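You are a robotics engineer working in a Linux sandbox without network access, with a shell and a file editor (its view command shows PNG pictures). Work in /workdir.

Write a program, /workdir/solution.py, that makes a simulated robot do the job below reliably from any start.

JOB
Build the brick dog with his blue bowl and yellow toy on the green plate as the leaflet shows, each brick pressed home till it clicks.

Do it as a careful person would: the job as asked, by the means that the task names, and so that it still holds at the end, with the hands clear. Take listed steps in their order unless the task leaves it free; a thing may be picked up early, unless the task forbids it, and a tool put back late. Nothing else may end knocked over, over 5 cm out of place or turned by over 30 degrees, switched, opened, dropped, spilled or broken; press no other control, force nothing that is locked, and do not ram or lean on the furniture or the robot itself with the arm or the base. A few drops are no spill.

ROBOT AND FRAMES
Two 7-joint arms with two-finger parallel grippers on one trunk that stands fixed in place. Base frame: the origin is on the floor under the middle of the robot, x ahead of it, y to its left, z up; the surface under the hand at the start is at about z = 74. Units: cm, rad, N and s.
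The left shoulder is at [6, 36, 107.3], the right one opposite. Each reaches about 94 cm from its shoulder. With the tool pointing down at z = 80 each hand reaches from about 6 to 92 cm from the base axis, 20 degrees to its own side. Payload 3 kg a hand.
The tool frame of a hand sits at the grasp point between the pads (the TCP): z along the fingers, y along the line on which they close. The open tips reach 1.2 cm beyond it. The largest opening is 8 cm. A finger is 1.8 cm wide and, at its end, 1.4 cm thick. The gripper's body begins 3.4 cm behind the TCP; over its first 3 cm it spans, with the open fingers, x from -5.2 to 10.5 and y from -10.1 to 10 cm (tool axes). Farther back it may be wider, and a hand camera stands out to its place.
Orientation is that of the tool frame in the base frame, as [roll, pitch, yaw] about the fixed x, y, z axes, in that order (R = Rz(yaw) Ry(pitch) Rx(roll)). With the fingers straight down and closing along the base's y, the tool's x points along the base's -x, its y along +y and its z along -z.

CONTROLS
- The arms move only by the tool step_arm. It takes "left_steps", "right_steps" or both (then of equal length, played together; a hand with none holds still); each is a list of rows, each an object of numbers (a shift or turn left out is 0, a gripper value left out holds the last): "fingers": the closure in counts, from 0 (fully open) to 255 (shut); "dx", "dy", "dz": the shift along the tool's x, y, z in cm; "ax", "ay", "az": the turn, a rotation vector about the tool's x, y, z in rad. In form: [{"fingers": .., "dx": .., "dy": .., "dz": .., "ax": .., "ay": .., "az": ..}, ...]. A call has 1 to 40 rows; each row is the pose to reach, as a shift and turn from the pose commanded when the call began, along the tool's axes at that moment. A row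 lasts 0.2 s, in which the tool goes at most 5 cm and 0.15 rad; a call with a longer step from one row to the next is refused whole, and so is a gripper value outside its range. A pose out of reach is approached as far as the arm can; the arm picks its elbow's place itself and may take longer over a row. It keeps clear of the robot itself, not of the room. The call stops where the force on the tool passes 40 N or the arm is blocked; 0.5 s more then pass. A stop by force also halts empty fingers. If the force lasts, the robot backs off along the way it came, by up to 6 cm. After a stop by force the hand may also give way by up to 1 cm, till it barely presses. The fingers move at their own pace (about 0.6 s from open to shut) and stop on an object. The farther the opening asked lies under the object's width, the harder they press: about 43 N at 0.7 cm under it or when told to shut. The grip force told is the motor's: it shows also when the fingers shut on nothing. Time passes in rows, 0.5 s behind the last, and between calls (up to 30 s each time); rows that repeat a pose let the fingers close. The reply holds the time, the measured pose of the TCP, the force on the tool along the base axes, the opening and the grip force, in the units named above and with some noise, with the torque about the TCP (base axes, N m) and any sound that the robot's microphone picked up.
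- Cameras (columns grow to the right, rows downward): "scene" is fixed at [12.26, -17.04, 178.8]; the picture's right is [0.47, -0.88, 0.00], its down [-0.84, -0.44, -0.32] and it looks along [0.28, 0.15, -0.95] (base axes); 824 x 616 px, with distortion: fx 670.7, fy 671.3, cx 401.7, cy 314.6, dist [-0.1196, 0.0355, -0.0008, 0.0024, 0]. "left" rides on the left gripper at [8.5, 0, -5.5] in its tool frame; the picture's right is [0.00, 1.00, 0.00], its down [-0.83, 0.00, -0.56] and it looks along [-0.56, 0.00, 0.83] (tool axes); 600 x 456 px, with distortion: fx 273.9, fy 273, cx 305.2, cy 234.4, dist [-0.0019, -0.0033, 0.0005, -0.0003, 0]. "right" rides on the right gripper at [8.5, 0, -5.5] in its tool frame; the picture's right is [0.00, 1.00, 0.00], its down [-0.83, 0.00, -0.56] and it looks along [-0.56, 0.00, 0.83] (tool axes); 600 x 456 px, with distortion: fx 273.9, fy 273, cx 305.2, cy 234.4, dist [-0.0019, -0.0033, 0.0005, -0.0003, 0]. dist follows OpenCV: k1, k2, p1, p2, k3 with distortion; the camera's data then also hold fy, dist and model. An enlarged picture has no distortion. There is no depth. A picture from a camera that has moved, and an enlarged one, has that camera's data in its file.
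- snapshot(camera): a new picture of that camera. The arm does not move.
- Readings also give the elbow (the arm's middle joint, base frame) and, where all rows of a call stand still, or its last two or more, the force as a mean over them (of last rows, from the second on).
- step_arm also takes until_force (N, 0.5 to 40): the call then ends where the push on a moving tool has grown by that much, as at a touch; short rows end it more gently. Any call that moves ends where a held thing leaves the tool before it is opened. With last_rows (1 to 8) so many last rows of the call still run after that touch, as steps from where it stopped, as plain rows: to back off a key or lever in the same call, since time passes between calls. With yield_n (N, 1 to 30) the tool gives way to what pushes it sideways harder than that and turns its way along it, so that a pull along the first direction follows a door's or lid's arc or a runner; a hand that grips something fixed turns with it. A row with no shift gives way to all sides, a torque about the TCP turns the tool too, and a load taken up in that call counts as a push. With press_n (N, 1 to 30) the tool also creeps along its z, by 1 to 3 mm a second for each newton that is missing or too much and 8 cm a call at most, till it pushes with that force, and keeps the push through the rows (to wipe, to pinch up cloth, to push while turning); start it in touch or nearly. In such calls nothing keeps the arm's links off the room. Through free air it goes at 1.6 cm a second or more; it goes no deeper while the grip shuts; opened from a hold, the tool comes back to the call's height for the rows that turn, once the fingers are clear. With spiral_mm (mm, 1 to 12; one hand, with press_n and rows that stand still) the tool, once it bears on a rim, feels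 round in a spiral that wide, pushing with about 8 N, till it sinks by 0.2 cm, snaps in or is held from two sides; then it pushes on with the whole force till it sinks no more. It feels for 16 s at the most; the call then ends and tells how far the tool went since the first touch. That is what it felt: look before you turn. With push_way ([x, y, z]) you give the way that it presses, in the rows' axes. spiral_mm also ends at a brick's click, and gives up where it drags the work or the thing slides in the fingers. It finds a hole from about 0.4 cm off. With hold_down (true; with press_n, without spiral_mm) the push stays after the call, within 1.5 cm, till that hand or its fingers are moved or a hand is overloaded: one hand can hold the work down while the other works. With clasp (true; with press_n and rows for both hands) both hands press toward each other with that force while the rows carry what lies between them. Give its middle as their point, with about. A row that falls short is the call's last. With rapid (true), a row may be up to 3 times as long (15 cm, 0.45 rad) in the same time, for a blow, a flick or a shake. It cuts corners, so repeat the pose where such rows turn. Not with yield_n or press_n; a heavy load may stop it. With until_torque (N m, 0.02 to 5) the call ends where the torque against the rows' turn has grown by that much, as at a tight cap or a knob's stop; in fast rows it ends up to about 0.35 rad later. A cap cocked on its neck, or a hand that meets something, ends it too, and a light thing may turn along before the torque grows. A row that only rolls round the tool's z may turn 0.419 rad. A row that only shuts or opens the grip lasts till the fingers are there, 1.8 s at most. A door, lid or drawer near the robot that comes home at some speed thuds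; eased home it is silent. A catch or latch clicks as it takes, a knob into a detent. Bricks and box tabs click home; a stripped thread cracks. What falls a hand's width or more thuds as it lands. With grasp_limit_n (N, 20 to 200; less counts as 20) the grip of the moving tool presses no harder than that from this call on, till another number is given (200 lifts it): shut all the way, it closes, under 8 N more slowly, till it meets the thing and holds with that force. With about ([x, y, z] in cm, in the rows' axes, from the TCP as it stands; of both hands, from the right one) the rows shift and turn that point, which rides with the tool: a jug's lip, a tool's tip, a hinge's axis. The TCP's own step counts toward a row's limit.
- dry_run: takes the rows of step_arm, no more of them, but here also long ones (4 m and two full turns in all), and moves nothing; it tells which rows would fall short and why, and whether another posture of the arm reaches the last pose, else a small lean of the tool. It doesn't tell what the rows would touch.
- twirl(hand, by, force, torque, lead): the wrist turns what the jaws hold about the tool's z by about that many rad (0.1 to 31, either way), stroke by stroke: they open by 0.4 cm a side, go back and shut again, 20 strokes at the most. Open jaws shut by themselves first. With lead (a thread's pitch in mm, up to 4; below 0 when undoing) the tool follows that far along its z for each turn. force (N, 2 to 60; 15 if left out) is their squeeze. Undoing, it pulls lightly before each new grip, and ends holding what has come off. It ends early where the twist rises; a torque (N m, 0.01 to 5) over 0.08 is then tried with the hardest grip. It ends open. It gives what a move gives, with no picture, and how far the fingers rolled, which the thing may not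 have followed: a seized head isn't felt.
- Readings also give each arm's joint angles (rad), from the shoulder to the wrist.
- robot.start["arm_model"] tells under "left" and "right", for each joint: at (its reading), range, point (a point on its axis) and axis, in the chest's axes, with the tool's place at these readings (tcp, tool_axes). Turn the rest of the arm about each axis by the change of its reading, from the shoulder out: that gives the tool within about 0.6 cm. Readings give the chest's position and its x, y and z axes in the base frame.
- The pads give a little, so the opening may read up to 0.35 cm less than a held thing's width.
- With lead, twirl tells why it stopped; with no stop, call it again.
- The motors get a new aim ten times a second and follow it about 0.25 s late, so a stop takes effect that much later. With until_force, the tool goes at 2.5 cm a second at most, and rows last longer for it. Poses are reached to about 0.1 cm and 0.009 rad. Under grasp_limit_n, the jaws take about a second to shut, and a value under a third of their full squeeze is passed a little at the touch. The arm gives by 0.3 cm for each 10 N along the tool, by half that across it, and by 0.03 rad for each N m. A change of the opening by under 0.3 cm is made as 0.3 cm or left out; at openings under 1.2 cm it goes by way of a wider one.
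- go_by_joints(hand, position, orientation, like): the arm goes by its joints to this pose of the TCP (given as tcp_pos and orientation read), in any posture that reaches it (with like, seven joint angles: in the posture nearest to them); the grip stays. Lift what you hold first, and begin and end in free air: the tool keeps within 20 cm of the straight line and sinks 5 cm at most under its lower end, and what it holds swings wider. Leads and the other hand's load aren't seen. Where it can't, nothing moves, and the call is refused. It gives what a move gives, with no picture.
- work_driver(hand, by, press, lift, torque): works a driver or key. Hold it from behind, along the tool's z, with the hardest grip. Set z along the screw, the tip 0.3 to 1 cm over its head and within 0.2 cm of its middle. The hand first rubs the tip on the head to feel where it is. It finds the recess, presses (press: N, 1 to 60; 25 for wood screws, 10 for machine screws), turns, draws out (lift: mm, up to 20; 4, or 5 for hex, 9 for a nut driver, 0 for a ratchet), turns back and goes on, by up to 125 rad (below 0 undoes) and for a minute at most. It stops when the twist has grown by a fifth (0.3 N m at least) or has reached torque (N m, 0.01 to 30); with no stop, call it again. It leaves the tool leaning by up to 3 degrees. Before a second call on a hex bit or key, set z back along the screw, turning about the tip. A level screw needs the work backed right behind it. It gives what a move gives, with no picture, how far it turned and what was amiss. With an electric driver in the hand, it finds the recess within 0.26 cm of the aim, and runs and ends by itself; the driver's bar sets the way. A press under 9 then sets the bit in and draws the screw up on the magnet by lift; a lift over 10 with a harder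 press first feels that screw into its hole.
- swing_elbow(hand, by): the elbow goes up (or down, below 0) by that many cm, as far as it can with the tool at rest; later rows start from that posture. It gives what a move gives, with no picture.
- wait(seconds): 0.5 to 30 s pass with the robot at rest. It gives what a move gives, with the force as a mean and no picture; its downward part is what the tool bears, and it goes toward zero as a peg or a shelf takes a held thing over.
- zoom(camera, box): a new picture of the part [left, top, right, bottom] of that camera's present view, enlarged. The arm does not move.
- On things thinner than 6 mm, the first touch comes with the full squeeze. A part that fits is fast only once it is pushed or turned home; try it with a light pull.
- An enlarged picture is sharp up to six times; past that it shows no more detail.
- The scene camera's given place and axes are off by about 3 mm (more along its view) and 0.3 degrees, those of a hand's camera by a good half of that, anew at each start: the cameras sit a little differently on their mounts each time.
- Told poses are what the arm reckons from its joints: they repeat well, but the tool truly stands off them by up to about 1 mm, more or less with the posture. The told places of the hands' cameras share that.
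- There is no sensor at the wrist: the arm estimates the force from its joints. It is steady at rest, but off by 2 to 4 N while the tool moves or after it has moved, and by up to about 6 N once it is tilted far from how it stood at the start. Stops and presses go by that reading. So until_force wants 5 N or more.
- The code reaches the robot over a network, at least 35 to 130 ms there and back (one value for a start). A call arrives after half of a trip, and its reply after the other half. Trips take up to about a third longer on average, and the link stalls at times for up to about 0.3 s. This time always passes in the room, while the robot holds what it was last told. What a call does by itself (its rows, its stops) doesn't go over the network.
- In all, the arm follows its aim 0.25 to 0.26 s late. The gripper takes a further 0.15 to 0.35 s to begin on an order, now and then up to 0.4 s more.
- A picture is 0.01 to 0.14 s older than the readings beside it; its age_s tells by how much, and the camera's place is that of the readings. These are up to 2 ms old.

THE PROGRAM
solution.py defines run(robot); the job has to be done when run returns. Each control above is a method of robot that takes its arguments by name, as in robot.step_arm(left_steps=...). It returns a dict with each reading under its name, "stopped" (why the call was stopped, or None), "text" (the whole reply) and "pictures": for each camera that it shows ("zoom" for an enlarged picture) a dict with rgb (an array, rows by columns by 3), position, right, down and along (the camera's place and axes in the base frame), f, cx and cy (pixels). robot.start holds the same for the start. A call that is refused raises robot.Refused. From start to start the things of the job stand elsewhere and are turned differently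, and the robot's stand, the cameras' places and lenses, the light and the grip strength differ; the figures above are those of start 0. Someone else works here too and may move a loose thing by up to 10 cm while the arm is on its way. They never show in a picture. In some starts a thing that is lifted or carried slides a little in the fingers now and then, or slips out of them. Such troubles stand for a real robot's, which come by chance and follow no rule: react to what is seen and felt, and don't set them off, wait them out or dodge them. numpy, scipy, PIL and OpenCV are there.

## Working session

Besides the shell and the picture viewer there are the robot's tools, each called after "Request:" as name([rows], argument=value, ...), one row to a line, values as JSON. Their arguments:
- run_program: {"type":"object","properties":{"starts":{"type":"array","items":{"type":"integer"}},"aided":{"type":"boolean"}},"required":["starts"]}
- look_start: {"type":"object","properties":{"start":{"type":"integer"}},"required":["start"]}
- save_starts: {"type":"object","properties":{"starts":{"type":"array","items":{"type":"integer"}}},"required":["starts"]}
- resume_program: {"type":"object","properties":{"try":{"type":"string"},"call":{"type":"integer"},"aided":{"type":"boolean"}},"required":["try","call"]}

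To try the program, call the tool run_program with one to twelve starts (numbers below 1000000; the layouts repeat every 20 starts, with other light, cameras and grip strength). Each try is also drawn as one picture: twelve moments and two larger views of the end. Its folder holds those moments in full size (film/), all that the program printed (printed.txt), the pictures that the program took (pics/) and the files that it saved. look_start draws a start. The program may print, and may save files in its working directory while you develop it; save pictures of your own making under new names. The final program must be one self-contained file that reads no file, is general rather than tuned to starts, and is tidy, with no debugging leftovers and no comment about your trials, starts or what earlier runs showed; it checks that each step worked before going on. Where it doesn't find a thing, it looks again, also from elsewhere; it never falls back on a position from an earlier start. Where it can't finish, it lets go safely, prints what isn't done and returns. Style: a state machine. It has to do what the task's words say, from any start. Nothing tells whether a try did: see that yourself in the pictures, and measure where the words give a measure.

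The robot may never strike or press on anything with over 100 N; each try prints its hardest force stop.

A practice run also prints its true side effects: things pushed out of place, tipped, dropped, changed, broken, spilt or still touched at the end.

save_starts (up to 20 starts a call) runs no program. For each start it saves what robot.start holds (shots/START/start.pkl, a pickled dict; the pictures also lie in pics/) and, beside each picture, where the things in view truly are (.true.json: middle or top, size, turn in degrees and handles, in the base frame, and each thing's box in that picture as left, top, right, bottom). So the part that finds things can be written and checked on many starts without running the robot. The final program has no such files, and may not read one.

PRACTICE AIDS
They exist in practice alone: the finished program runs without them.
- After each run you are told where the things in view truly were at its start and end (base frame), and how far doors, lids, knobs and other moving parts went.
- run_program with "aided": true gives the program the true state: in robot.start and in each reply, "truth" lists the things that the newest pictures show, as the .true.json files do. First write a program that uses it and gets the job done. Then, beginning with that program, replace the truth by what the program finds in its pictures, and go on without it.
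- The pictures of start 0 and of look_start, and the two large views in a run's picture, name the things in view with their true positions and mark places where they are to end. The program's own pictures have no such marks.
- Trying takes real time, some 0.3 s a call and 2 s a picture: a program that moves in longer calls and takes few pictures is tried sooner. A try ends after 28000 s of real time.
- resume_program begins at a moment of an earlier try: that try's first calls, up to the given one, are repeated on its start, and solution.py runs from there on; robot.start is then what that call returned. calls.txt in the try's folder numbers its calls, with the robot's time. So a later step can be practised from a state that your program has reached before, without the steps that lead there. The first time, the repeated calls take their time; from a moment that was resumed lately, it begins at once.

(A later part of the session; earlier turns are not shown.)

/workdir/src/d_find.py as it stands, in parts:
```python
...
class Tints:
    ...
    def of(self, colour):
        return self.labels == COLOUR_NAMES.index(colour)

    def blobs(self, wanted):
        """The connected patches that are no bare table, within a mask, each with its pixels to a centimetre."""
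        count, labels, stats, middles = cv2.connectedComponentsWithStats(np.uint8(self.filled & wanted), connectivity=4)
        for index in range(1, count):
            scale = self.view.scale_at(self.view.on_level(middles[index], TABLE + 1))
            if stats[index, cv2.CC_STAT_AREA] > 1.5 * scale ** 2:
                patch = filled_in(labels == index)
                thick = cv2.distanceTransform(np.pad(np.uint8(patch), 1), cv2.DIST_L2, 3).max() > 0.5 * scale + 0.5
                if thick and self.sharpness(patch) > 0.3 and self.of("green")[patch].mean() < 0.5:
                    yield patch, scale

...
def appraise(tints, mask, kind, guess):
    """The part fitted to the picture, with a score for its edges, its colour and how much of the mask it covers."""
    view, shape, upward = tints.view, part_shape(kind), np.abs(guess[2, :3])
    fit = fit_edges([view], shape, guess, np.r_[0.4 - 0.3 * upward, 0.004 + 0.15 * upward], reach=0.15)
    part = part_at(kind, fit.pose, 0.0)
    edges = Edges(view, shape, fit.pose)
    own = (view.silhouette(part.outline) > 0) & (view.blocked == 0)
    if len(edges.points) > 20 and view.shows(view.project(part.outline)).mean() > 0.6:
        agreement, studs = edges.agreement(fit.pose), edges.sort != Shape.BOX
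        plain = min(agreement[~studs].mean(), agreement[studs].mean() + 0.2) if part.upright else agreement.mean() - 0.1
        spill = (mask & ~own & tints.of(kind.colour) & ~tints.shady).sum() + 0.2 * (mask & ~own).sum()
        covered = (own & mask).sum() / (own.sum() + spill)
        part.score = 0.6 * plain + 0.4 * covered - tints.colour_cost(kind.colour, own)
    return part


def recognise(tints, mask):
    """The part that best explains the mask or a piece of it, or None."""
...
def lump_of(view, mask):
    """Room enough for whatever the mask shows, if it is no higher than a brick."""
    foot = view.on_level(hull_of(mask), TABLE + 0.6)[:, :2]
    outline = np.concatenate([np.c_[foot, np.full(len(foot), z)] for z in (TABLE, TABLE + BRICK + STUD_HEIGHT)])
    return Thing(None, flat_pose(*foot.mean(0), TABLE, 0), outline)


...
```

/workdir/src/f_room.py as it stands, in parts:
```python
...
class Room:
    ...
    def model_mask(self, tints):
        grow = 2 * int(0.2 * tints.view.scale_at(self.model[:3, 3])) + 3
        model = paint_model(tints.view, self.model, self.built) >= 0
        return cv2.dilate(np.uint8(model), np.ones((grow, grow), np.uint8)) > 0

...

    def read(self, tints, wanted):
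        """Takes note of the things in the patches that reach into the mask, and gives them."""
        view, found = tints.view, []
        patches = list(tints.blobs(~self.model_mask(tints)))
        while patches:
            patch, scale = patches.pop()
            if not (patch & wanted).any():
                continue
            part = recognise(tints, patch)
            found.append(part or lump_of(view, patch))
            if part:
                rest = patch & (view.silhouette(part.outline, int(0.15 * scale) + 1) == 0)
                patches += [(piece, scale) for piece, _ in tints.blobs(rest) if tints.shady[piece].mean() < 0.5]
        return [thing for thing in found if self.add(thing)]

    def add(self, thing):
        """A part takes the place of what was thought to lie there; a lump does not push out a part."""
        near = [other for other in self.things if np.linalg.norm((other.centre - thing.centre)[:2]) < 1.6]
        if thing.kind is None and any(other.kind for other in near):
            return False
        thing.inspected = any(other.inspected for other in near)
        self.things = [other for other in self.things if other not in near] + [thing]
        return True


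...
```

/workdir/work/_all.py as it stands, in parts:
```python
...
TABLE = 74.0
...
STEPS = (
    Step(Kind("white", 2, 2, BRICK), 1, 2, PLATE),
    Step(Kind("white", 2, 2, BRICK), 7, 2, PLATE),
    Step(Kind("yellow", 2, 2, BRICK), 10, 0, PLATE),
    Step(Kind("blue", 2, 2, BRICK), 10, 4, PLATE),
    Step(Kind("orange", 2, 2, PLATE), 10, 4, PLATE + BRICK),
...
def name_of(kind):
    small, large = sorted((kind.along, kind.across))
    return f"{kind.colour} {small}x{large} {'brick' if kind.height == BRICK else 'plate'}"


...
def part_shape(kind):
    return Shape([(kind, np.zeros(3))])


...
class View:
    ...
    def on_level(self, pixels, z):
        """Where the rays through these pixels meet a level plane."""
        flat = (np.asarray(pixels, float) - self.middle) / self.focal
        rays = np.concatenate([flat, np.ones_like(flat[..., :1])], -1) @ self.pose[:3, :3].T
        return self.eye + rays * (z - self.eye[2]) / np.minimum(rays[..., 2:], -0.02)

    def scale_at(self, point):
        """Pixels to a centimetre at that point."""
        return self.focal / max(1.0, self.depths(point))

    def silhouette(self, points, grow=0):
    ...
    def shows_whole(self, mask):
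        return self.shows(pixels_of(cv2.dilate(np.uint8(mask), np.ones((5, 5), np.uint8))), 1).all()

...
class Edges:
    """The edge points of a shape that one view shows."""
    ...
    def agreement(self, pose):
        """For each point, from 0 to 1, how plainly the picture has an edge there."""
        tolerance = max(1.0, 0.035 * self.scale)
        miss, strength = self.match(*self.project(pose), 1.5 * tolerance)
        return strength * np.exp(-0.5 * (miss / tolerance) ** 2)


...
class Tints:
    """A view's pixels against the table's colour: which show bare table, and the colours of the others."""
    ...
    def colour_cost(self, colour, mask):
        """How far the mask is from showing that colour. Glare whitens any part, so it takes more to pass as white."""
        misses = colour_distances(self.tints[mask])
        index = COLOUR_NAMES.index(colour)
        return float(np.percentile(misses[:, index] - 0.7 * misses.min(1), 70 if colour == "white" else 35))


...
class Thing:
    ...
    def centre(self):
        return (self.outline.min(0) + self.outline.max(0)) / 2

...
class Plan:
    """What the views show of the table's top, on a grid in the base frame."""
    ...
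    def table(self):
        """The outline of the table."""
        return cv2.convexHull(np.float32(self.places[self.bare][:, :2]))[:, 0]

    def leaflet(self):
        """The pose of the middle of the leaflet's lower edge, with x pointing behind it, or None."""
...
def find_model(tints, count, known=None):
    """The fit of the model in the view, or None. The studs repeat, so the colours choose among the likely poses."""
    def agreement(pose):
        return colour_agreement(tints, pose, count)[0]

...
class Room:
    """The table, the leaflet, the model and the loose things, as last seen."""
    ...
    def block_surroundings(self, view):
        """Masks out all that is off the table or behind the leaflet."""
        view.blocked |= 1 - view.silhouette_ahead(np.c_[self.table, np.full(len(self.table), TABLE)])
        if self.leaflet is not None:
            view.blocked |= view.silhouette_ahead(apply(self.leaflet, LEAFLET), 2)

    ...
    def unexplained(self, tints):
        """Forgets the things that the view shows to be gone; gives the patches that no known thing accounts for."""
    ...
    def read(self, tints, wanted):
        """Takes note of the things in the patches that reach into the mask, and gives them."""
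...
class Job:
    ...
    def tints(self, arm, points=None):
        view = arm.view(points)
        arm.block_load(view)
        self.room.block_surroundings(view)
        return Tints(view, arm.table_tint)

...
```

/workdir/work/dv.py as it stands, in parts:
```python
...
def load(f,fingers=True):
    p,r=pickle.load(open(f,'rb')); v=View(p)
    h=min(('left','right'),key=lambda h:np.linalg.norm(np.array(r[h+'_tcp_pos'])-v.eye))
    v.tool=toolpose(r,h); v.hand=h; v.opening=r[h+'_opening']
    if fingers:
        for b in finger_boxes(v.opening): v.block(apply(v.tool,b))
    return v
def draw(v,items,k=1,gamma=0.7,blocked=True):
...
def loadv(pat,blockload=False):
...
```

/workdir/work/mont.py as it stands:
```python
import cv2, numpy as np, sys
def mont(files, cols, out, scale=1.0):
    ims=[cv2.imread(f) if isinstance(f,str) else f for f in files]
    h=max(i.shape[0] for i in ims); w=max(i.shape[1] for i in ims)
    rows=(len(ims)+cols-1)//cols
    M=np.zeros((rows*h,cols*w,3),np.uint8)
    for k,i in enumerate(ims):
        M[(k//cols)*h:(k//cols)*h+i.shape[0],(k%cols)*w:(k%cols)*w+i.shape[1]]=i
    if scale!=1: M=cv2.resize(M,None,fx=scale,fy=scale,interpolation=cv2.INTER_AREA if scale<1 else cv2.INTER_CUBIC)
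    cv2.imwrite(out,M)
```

View /workdir/work/m0.png

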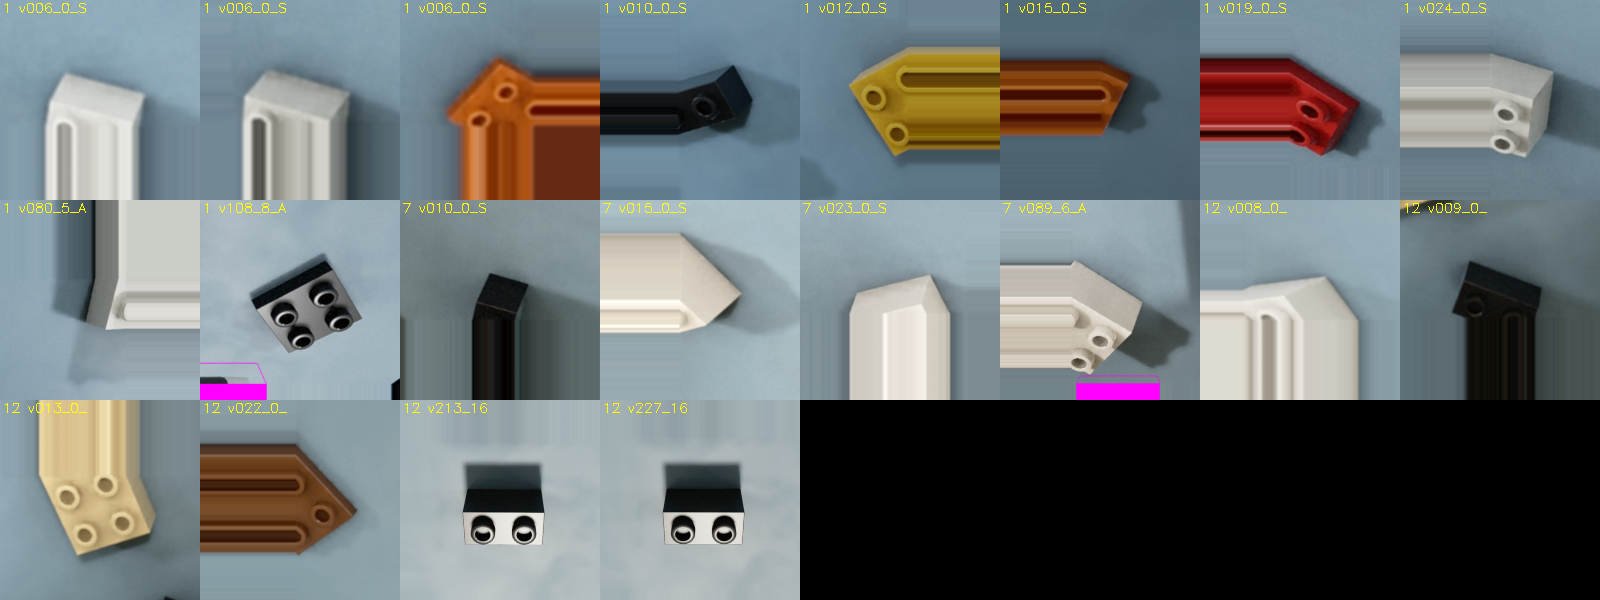

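```bash
cd /workdir/work && cat > t16.py <<'E'
from dv import *
import sys,time
ap=appraise
def appraise(tints,mask,kind,guess):
    p=ap(tints,mask,kind,guess); v=tints.view; e=Edges(v,part_shape(kind),p.pose); a=e.agreement(p.pose); st=e.sort!=0
    own=(v.silhouette(p.outline)>0)&(v.blocked==0)
    print('   ',name_of(kind),p.upright,'%.2f'%p.score,'box %.2f stud %.2f'%(a[~st].mean(),a[st].mean() if st.any() else 0),'own∩mask %.2f'%((own&mask).sum()/own.sum()),'mask/own %.2f'%(mask.sum()/own.sum()),'col %.2f'%tints.colour_cost(kind.colour,own))
    return p
import dv; dv.appraise=appraise
ims=[]
for pat in sys.argv[1:]:
    v=loadv(pat,True); R=v.room; R.block_surroundings(v); t=Tints(v,v.d['tint']); R.things=[]; print(v.name); t0=time.process_time()
    f=R.read(t,np.ones(t.filled.shape,bool)); print('%.2fs'%(time.process_time()-t0))
    im=draw(v,[(part_shape(p.kind),p.pose) for p in f if p.kind])
    cs,_=cv2.findContours(np.uint8(t.filled),cv2.RETR_LIST,cv2.CHAIN_APPROX_NONE); cv2.drawContours(im,cs,-1,(255,0,0),1); ims.append(im)
mont(ims,3,'m0.png',1)
E
python t16.py 010_start1/v108 010_start12/v213 010_start1/v109
```

```text
start1 v108_8_APPROACH_z
    black 2x2 plate True 0.00 box 0.40 stud 0.15 own∩mask 0.64 mask/own 0.64 col 0.08
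    black 1x2 plate True 0.00 box 0.31 stud 0.16 own∩mask 0.69 mask/own 0.98 col 0.08
    black 1x2 brick True 0.00 box 0.36 stud 0.08 own∩mask 0.52 mask/own 0.72 col 0.08
    black 2x2 plate False 0.30 box 0.38 stud 0.12 own∩mask 0.56 mask/own 0.56 col 0.08
    black 2x2 plate False 0.27 box 0.34 stud 0.13 own∩mask 0.53 mask/own 0.54 col 0.08
    black 1x2 plate False 0.45 box 0.58 stud 0.15 own∩mask 0.74 mask/own 1.10 col 0.08
    black 1x2 plate False 0.00 box 0.35 stud 0.00 own∩mask 0.76 mask/own 1.03 col 0.08
    black 1x2 plate False 0.13 box 0.21 stud 0.45 own∩mask 0.40 mask/own 1.11 col 0.07
    black 1x2 brick False 0.26 box 0.37 stud 0.00 own∩mask 0.52 mask/own 0.70 col 0.08
    black 1x2 brick False 0.39 box 0.40 stud 0.52 own∩mask 0.65 mask/own 0.65 col 0.08
    black 1x2 brick False 0.30 box 0.17 stud 0.64 own∩mask 0.53 mask/own 0.54 col 0.08
    white 2x2 brick True 0.05 box 0.09 stud 0.57 own∩mask 0.41 mask/own 0.41 col 0.18
    black 2x2 plate True 0.75 box 0.94 stud 0.84 own∩mask 0.61 mask/own 0.64 col 0.05
    white 1x2 plate True 0.44 box 0.81 stud 0.82 own∩mask 0.88 mask/own 1.05 col 0.35
    black 1x2 plate True 0.76 box 0.81 stud 0.82 own∩mask 0.88 mask/own 1.05 col 0.06
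    black 1x2 brick True 0.33 box 0.27 stud 0.32 own∩mask 0.60 mask/own 0.60 col 0.07
    white 2x2 brick True 0.53 box 0.92 stud 0.84 own∩mask 0.99 mask/own 1.05 col 0.42
    brown 2x4 brick True 0.35 box 0.30 stud 0.47 own∩mask 0.57 mask/own 0.59 col 0.05
    brown 2x2 brick True 0.90 box 0.92 stud 0.84 own∩mask 0.99 mask/own 1.05 col 0.04
    black 2x2 plate True 0.23 box 0.27 stud 0.55 own∩mask 1.00 mask/own 1.53 col 0.29
    brown 1x2 brick True 0.67 box 0.74 stud 0.80 own∩mask 0.99 mask/own 1.63 col 0.04
    beige 2x3 brick True 0.51 box 0.69 stud 0.57 own∩mask 0.77 mask/own 0.81 col 0.21
    white 1x2 plate True 0.07 box 0.45 stud 0.47 own∩mask 0.98 mask/own 3.10 col 0.41
    black 1x2 plate True 0.14 box 0.45 stud 0.47 own∩mask 0.98 mask/own 3.10 col 0.40
    black 1x2 brick True 0.49 box 0.74 stud 0.80 own∩mask 0.99 mask/own 1.63 col 0.30
1.69s
start12 v213_16_APPROACH_z
    black 2x2 plate True 0.41 box 0.41 stud 0.21 own∩mask 0.60 mask/own 0.60 col 0.07
    black 1x2 plate True 0.43 box 0.42 stud 0.02 own∩mask 0.94 mask/own 1.08 col 0.07
    black 1x2 brick True 0.38 box 0.28 stud 0.15 own∩mask 0.70 mask/own 0.70 col 0.08
    black 2x2 plate False 0.30 box 0.35 stud 0.00 own∩mask 0.57 mask/own 0.57 col 0.08
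    black 2x2 plate False 0.32 box 0.32 stud 0.33 own∩mask 0.65 mask/own 0.70 col 0.07
    black 1x2 plate False 0.45 box 0.38 stud 0.00 own∩mask 0.92 mask/own 1.03 col 0.07
    black 1x2 plate False 0.34 box 0.43 stud 0.13 own∩mask 0.81 mask/own 1.39 col 0.07
    black 1x2 plate False 0.36 box 0.26 stud 0.26 own∩mask 0.94 mask/own 1.19 col 0.07
    black 1x2 brick False 0.42 box 0.67 stud 0.00 own∩mask 0.38 mask/own 0.72 col 0.07
    black 1x2 brick False 0.26 box 0.38 stud 0.19 own∩mask 0.60 mask/own 0.97 col 0.08
    black 1x2 brick False 0.28 box 0.27 stud 0.24 own∩mask 0.63 mask/own 0.64 col 0.08
1.12s
start1 v109_8_APPROACH_z
    white 2x2 brick True -0.01 box 0.17 stud 0.29 own∩mask 0.23 mask/own 0.23 col 0.21
    black 2x2 plate True 0.29 box 0.28 stud 0.27 own∩mask 0.41 mask/own 0.41 col 0.04
    white 1x2 plate True 0.33 box 0.54 stud 0.55 own∩mask 0.79 mask/own 0.79 col 0.31
    black 1x2 plate True 0.61 box 0.54 stud 0.55 own∩mask 0.79 mask/own 0.79 col 0.03
    black 1x2 brick True 0.72 box 0.97 stud 0.79 own∩mask 0.45 mask/own 0.45 col 0.04
    black 2x2 plate True 0.32 box 0.36 stud 0.24 own∩mask 0.41 mask/own 0.41 col 0.06
    black 1x2 plate True 0.31 box 0.30 stud 0.22 own∩mask 0.55 mask/own 0.78 col 0.07
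    black 1x2 brick True 0.32 box 0.38 stud 0.34 own∩mask 0.39 mask/own 0.56 col 0.05
    black 2x2 plate False 0.22 box 0.32 stud 0.25 own∩mask 0.40 mask/own 0.40 col 0.07
    black 2x2 plate False 0.21 box 0.13 stud 0.58 own∩mask 0.34 mask/own 0.62 col 0.07
    black 1x2 plate False 0.37 box 0.48 stud 0.23 own∩mask 0.57 mask/own 0.81 col 0.06
    black 1x2 plate False 0.34 box 0.47 stud 0.28 own∩mask 0.46 mask/own 0.66 col 0.06
    black 1x2 plate False 0.20 box 0.42 stud 0.44 own∩mask 0.32 mask/own 0.99 col 0.07
    black 1x2 brick False 0.20 box 0.33 stud 0.00 own∩mask 0.36 mask/own 0.50 col 0.07
    black 1x2 brick False 0.25 box 0.38 stud 0.36 own∩mask 0.37 mask/own 0.38 col 0.06
    black 1x2 brick False 0.21 box 0.25 stud 0.39 own∩mask 0.40 mask/own 0.42 col 0.07
1.04s
```

View /workdir/work/m0.png

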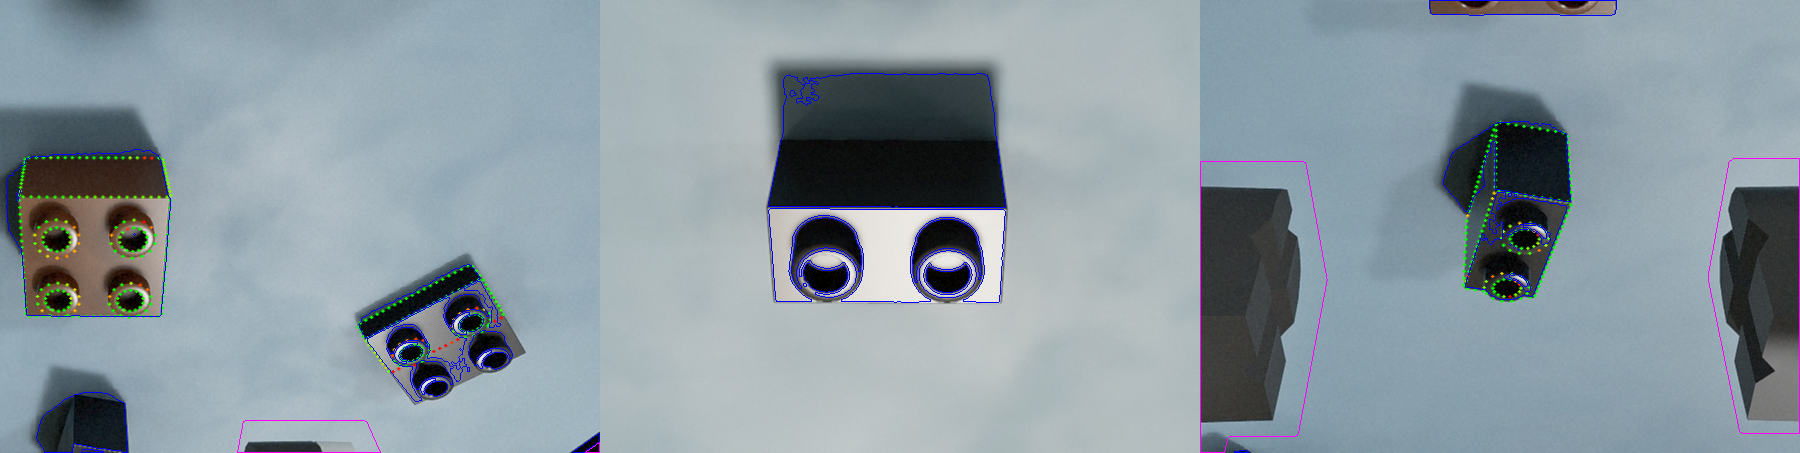

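```bash
cd /workdir && python - <<'E'
def sub(f,a,b):
    s=open(f).read(); assert s.count(a)==1,(f,a,s.count(a)); open(f,'w').write(s.replace(a,b))
f='src/d_find.py'
sub(f,'''        count, labels, stats, middles = cv2.connectedComponentsWithStats(np.uint8(self.filled & wanted), connectivity=4)
''','''        size = int(0.5 * self.view.scale_at(self.view.on_level(self.view.size / 2, TABLE + 1))) | 1
        joined = cv2.morphologyEx(np.uint8(self.filled & wanted), cv2.MORPH_CLOSE, np.ones((size, size), np.uint8))
        count, labels, stats, middles = cv2.connectedComponentsWithStats(joined * wanted, connectivity=4)
''')
sub(f,'''        spill = (mask & ~own & tints.of(kind.colour) & ~tints.shady).sum() + 0.2 * (mask & ~own).sum()
''','''        spill = (mask & ~own & tints.of(kind.colour) & ~tints.shady).sum() + 0.3 * (mask & ~own).sum()
''')
sub(f,'''        part.score = 0.6 * plain + 0.4 * covered - tints.colour_cost(kind.colour, own)''','''        part.score = 0.7 * plain + 0.3 * covered - tints.colour_cost(kind.colour, own)''')
f='src/f_room.py'
s=open(f).read()
a=s.index('    def read(self, tints, wanted):'); b=s.index('    def add(self, thing):')
s=s[:a]+'''    def read(self, tints, wanted):
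        """Takes note of the things in the patches that reach into the mask, and gives them."""
        view, model, found = tints.view, self.model_mask(tints), []
        patches = [(patch, scale, view.shows_whole(patch)) for patch, scale in tints.blobs(~model)]
        view.blocked |= model
        while patches:
            patch, scale, whole = patches.pop()
            if not (patch & wanted).any():
                continue
            part = recognise(tints, patch) if whole else None
            found.append(part or lump_of(view, patch))
            if part:
                rest = patch & (view.silhouette(part.outline, int(0.15 * scale) + 1) == 0)
                patches += [(piece, scale, whole) for piece, _ in tints.blobs(rest) if tints.shady[piece].mean() < 0.5]
        return [thing for thing in found if self.add(thing)]

'''+s[b:]
open(f,'w').write(s)
E
cd work && time python t15.py
```

```text
156 0 [0.578 0.725 0.885]
real	0m59.494s
user	0m59.582s
sys	0m0.372s
```

```bash
cd /workdir/work && cat t6.py | head -50
```

```text
from t5 import *
for s in (1,2,4,7,9,10,12,14,16,19):
    V=[load(f) for f in sorted(glob.glob(f'../runs/007_start{s}/p*sv.pkl'))]
    TT=[Tints(v) for v in V];P=Plan(TT);R=Room();R.table=P.table();R.leaflet=P.leaflet()
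    t0=time.time()
    for v in V:R.block_surroundings(v)
    TT=[Tints(v) for v in V]
    t=max(TT,key=lambda t:t.of('green').sum());f=find_model(t,0);R.model=f.pose
    print(s,f.pose[:3,3]-room_of(s).model[:3,3],round(f.support,2),np.round(colour_agreement(t,f.pose,0),2),[len(R.unexplained(t)) for t in TT],end=' ')
    for f in sorted(glob.glob(f'../runs/007_start{s}/p*zm.pkl')):
        v=load(f);R.block_surroundings(v);t=Tints(v,TT[0].table_tint if v.hand=='left' else TT[1].table_tint)
        for p,sc in R.unexplained(t): R.read(t,p)
    need=Counter(st.kind for st in STEPS);seen=Counter(t.kind for t in R.things if t.upright)
    print('missing',[name_of(k) for k in need-seen],'extra',[name_of(k) for k in seen-need],'other',[(t.kind and name_of(t.kind),t.centre[:2].round().tolist()) for t in R.things if not t.upright],round(time.time()-t0,1))
    out=[]
    for b,st in enumerate(STEPS):
        R.built=b
        T=[t for t in R.things if t.kind==st.kind]
        if not T: continue
        G=[(grasps(R,arms,t,b),t) for t in T];G.sort(key=lambda g:g[0][0].cost if g[0] else 99)
        g,t=G[0]
        if not g or g[0].cost>3:
            g0=grasps(R,arms,t,min(b,5))
            out.append('pick%d:%.1f/%.1f'%(b,g[0].cost if g else 99,g0[0].cost if g0 else 99))
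        R.things.remove(t)
        L=Load(st.kind,inverse(hand_pose((0,0,grip_height(st.kind)),0)))
        q=seatings(R,arms[1],L)
        if not q or q[0][0]>2.5: out.append('seat%d:%.1f'%(b,q[0][0] if q else 99))
    t0=time.time();sp=free_spot(R,arms[0],arms[1],L);t1=time.time()
    rt=arms[1]._route(raised(g[0].tool,7),R,0)
    print('    ',out,sp[:3,3],round(t1-t0,1),len(rt),round(time.time()-t1,2))
```

```bash
cd /workdir/work && cat > t17.py <<'E'
from dv import *
import time
for s in (1,2,4,7,9,10,12,14,16,19):
    V=[load(f) for f in sorted(glob.glob(f'../runs/007_start{s}/p*sv.pkl'))]
    TT=[Tints(v) for v in V];P=Plan(TT);R=Room();R.table=P.table();R.leaflet=P.leaflet()
    t0=time.time()
    for v in V:R.block_surroundings(v)
    TT=[Tints(v) for v in V]
    t=max(TT,key=lambda t:t.of('green').sum());f=find_model(t,0);R.model=f.pose
    print(s,end=' ')
    for f in sorted(glob.glob(f'../runs/007_start{s}/p*zm.pkl')):
        v=load(f);R.block_surroundings(v);t=Tints(v,TT[0].table_tint if v.hand=='left' else TT[1].table_tint)
        U=R.unexplained(t)
        if U: R.read(t,np.any([p for p,sc in U],0))
    need=Counter(st.kind for st in STEPS);seen=Counter(t.kind for t in R.things if t.upright)
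    print('missing',[name_of(k) for k in need-seen],'extra',[name_of(k) for k in seen-need],'other',[(t.kind and name_of(t.kind),t.centre[:2].round().tolist()) for t in R.things if not t.upright],round(time.time()-t0,1),'min score %.2f'%min(t.score for t in R.things if t.kind))
E
python t17.py
```

```text
1 missing [] extra [] other [] 6.7 min score 0.67
2 missing [] extra [] other [] 6.9 min score 0.74
4 missing ['yellow 2x2 brick', 'black 1x2 brick'] extra ['black 1x2 plate'] other [(None, [70.0, 2.0])] 6.0 min score 0.64
7 missing [] extra [] other [] 6.8 min score 0.71
9 missing [] extra [] other [] 6.5 min score 0.74
10 missing ['red 2x2 plate'] extra [] other [(None, [30.0, -9.0])] 7.9 min score 0.68
12 missing [] extra [] other [] 7.8 min score 0.57
14 missing [] extra [] other [] 7.4 min score 0.69
16 missing [] extra [] other [] 6.9 min score 0.67
19 missing [] extra [] other [] 7.2 min score 0.77
```

```bash
cd /workdir/work && cat > t18.py <<'E'
from dv import *
import dv
ap=appraise
def appraise(tints,mask,kind,guess):
    p=ap(tints,mask,kind,guess); v=tints.view; e=Edges(v,part_shape(kind),p.pose); a=e.agreement(p.pose); st=e.sort!=0
    own=(v.silhouette(p.outline)>0)&(v.blocked==0)
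    if p.score>.45 and kind.colour in('black','yellow'): print('   ',name_of(kind),p.centre.round(0),p.upright,'%.2f'%p.score,'box %.2f stud %.2f'%(a[~st].mean(),a[st].mean() if st.any() else 0),'own∩mask %.2f'%((own&mask).sum()/own.sum()),'mask/own %.2f'%(mask.sum()/own.sum()),'col %.2f'%tints.colour_cost(kind.colour,own))
    return p
dv.appraise=appraise
s=4
V=[load(f) for f in sorted(glob.glob(f'../runs/007_start{s}/p*sv.pkl'))]
TT=[Tints(v) for v in V];P=Plan(TT);R=Room();R.table=P.table();R.leaflet=P.leaflet()
for v in V:R.block_surroundings(v)
TT=[Tints(v) for v in V]
t=max(TT,key=lambda t:t.of('green').sum());f=find_model(t,0);R.model=f.pose
ims=[]
for f in sorted(glob.glob(f'../runs/007_start{s}/p*zm.pkl')):
    v=load(f);R.block_surroundings(v);t=Tints(v,TT[0].table_tint if v.hand=='left' else TT[1].table_tint)
    U=R.unexplained(t); print(f[-14:])
    if U:
        F=R.read(t,np.any([p for p,sc in U],0))
        if any(p.kind is None or p.kind.colour=='black' for p in F): ims.append(draw(v,[(part_shape(p.kind),p.pose) for p in F if p.kind]))
mont(ims,3,'m0.png',1)
E
python t18.py
```

```text
t4/p003_zm.pkl
    black 2x2 plate [45. 11. 75.] True 0.64 box 0.60 stud 0.72 own∩mask 0.85 mask/own 0.85 col 0.03
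    black 1x2 plate [46. 12. 75.] True 0.51 box 0.55 stud 0.75 own∩mask 0.90 mask/own 1.63 col 0.03
    black 1x2 brick [46. 12. 75.] True 0.56 box 0.55 stud 0.60 own∩mask 0.78 mask/own 0.97 col 0.03
    black 1x2 brick [44. 35. 75.] True 0.47 box 0.90 stud 0.78 own∩mask 0.93 mask/own 0.94 col 0.44
t4/p004_zm.pkl
t4/p005_zm.pkl
    black 1x2 plate [46. 41. 75.] True 0.78 box 0.82 stud 0.63 own∩mask 0.80 mask/own 0.80 col 0.03
    black 1x2 brick [45. 41. 75.] True 0.45 box 0.45 stud 0.50 own∩mask 0.57 mask/own 0.58 col 0.03
t4/p006_zm.pkl
t4/p007_zm.pkl
t4/p008_zm.pkl
t4/p009_zm.pkl
t4/p010_zm.pkl
t4/p011_zm.pkl
t4/p012_zm.pkl
t4/p013_zm.pkl
    black 1x2 plate [ 49. -13.  75.] True 0.64 box 0.89 stud 0.71 own∩mask 0.90 mask/own 0.90 col 0.26
    black 2x2 plate [ 45. -19.  75.] True 0.67 box 0.65 stud 0.48 own∩mask 0.83 mask/own 0.83 col 0.04
    black 1x2 plate [ 45. -18.  75.] True 0.55 box 0.60 stud 0.68 own∩mask 0.86 mask/own 1.44 col 0.03
    black 1x2 brick [ 45. -19.  75.] True 0.82 box 0.90 stud 0.65 own∩mask 0.88 mask/own 0.88 col 0.04
t4/p014_zm.pkl
t4/p017_zm.pkl
t4/p018_zm.pkl
t4/p019_zm.pkl
t4/p020_zm.pkl
t4/p021_zm.pkl
t4/p022_zm.pkl
t4/p023_zm.pkl
t4/p024_zm.pkl
t4/p025_zm.pkl
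    black 1x2 plate [ 45. -19.  75.] True 0.73 box 0.73 stud 0.74 own∩mask 0.84 mask/own 0.85 col 0.03
    black 1x2 brick [ 45. -19.  75.] True 0.72 box 0.80 stud 0.80 own∩mask 0.65 mask/own 0.65 col 0.03
t4/p026_zm.pkl
t4/p027_zm.pkl
t4/p028_zm.pkl
```

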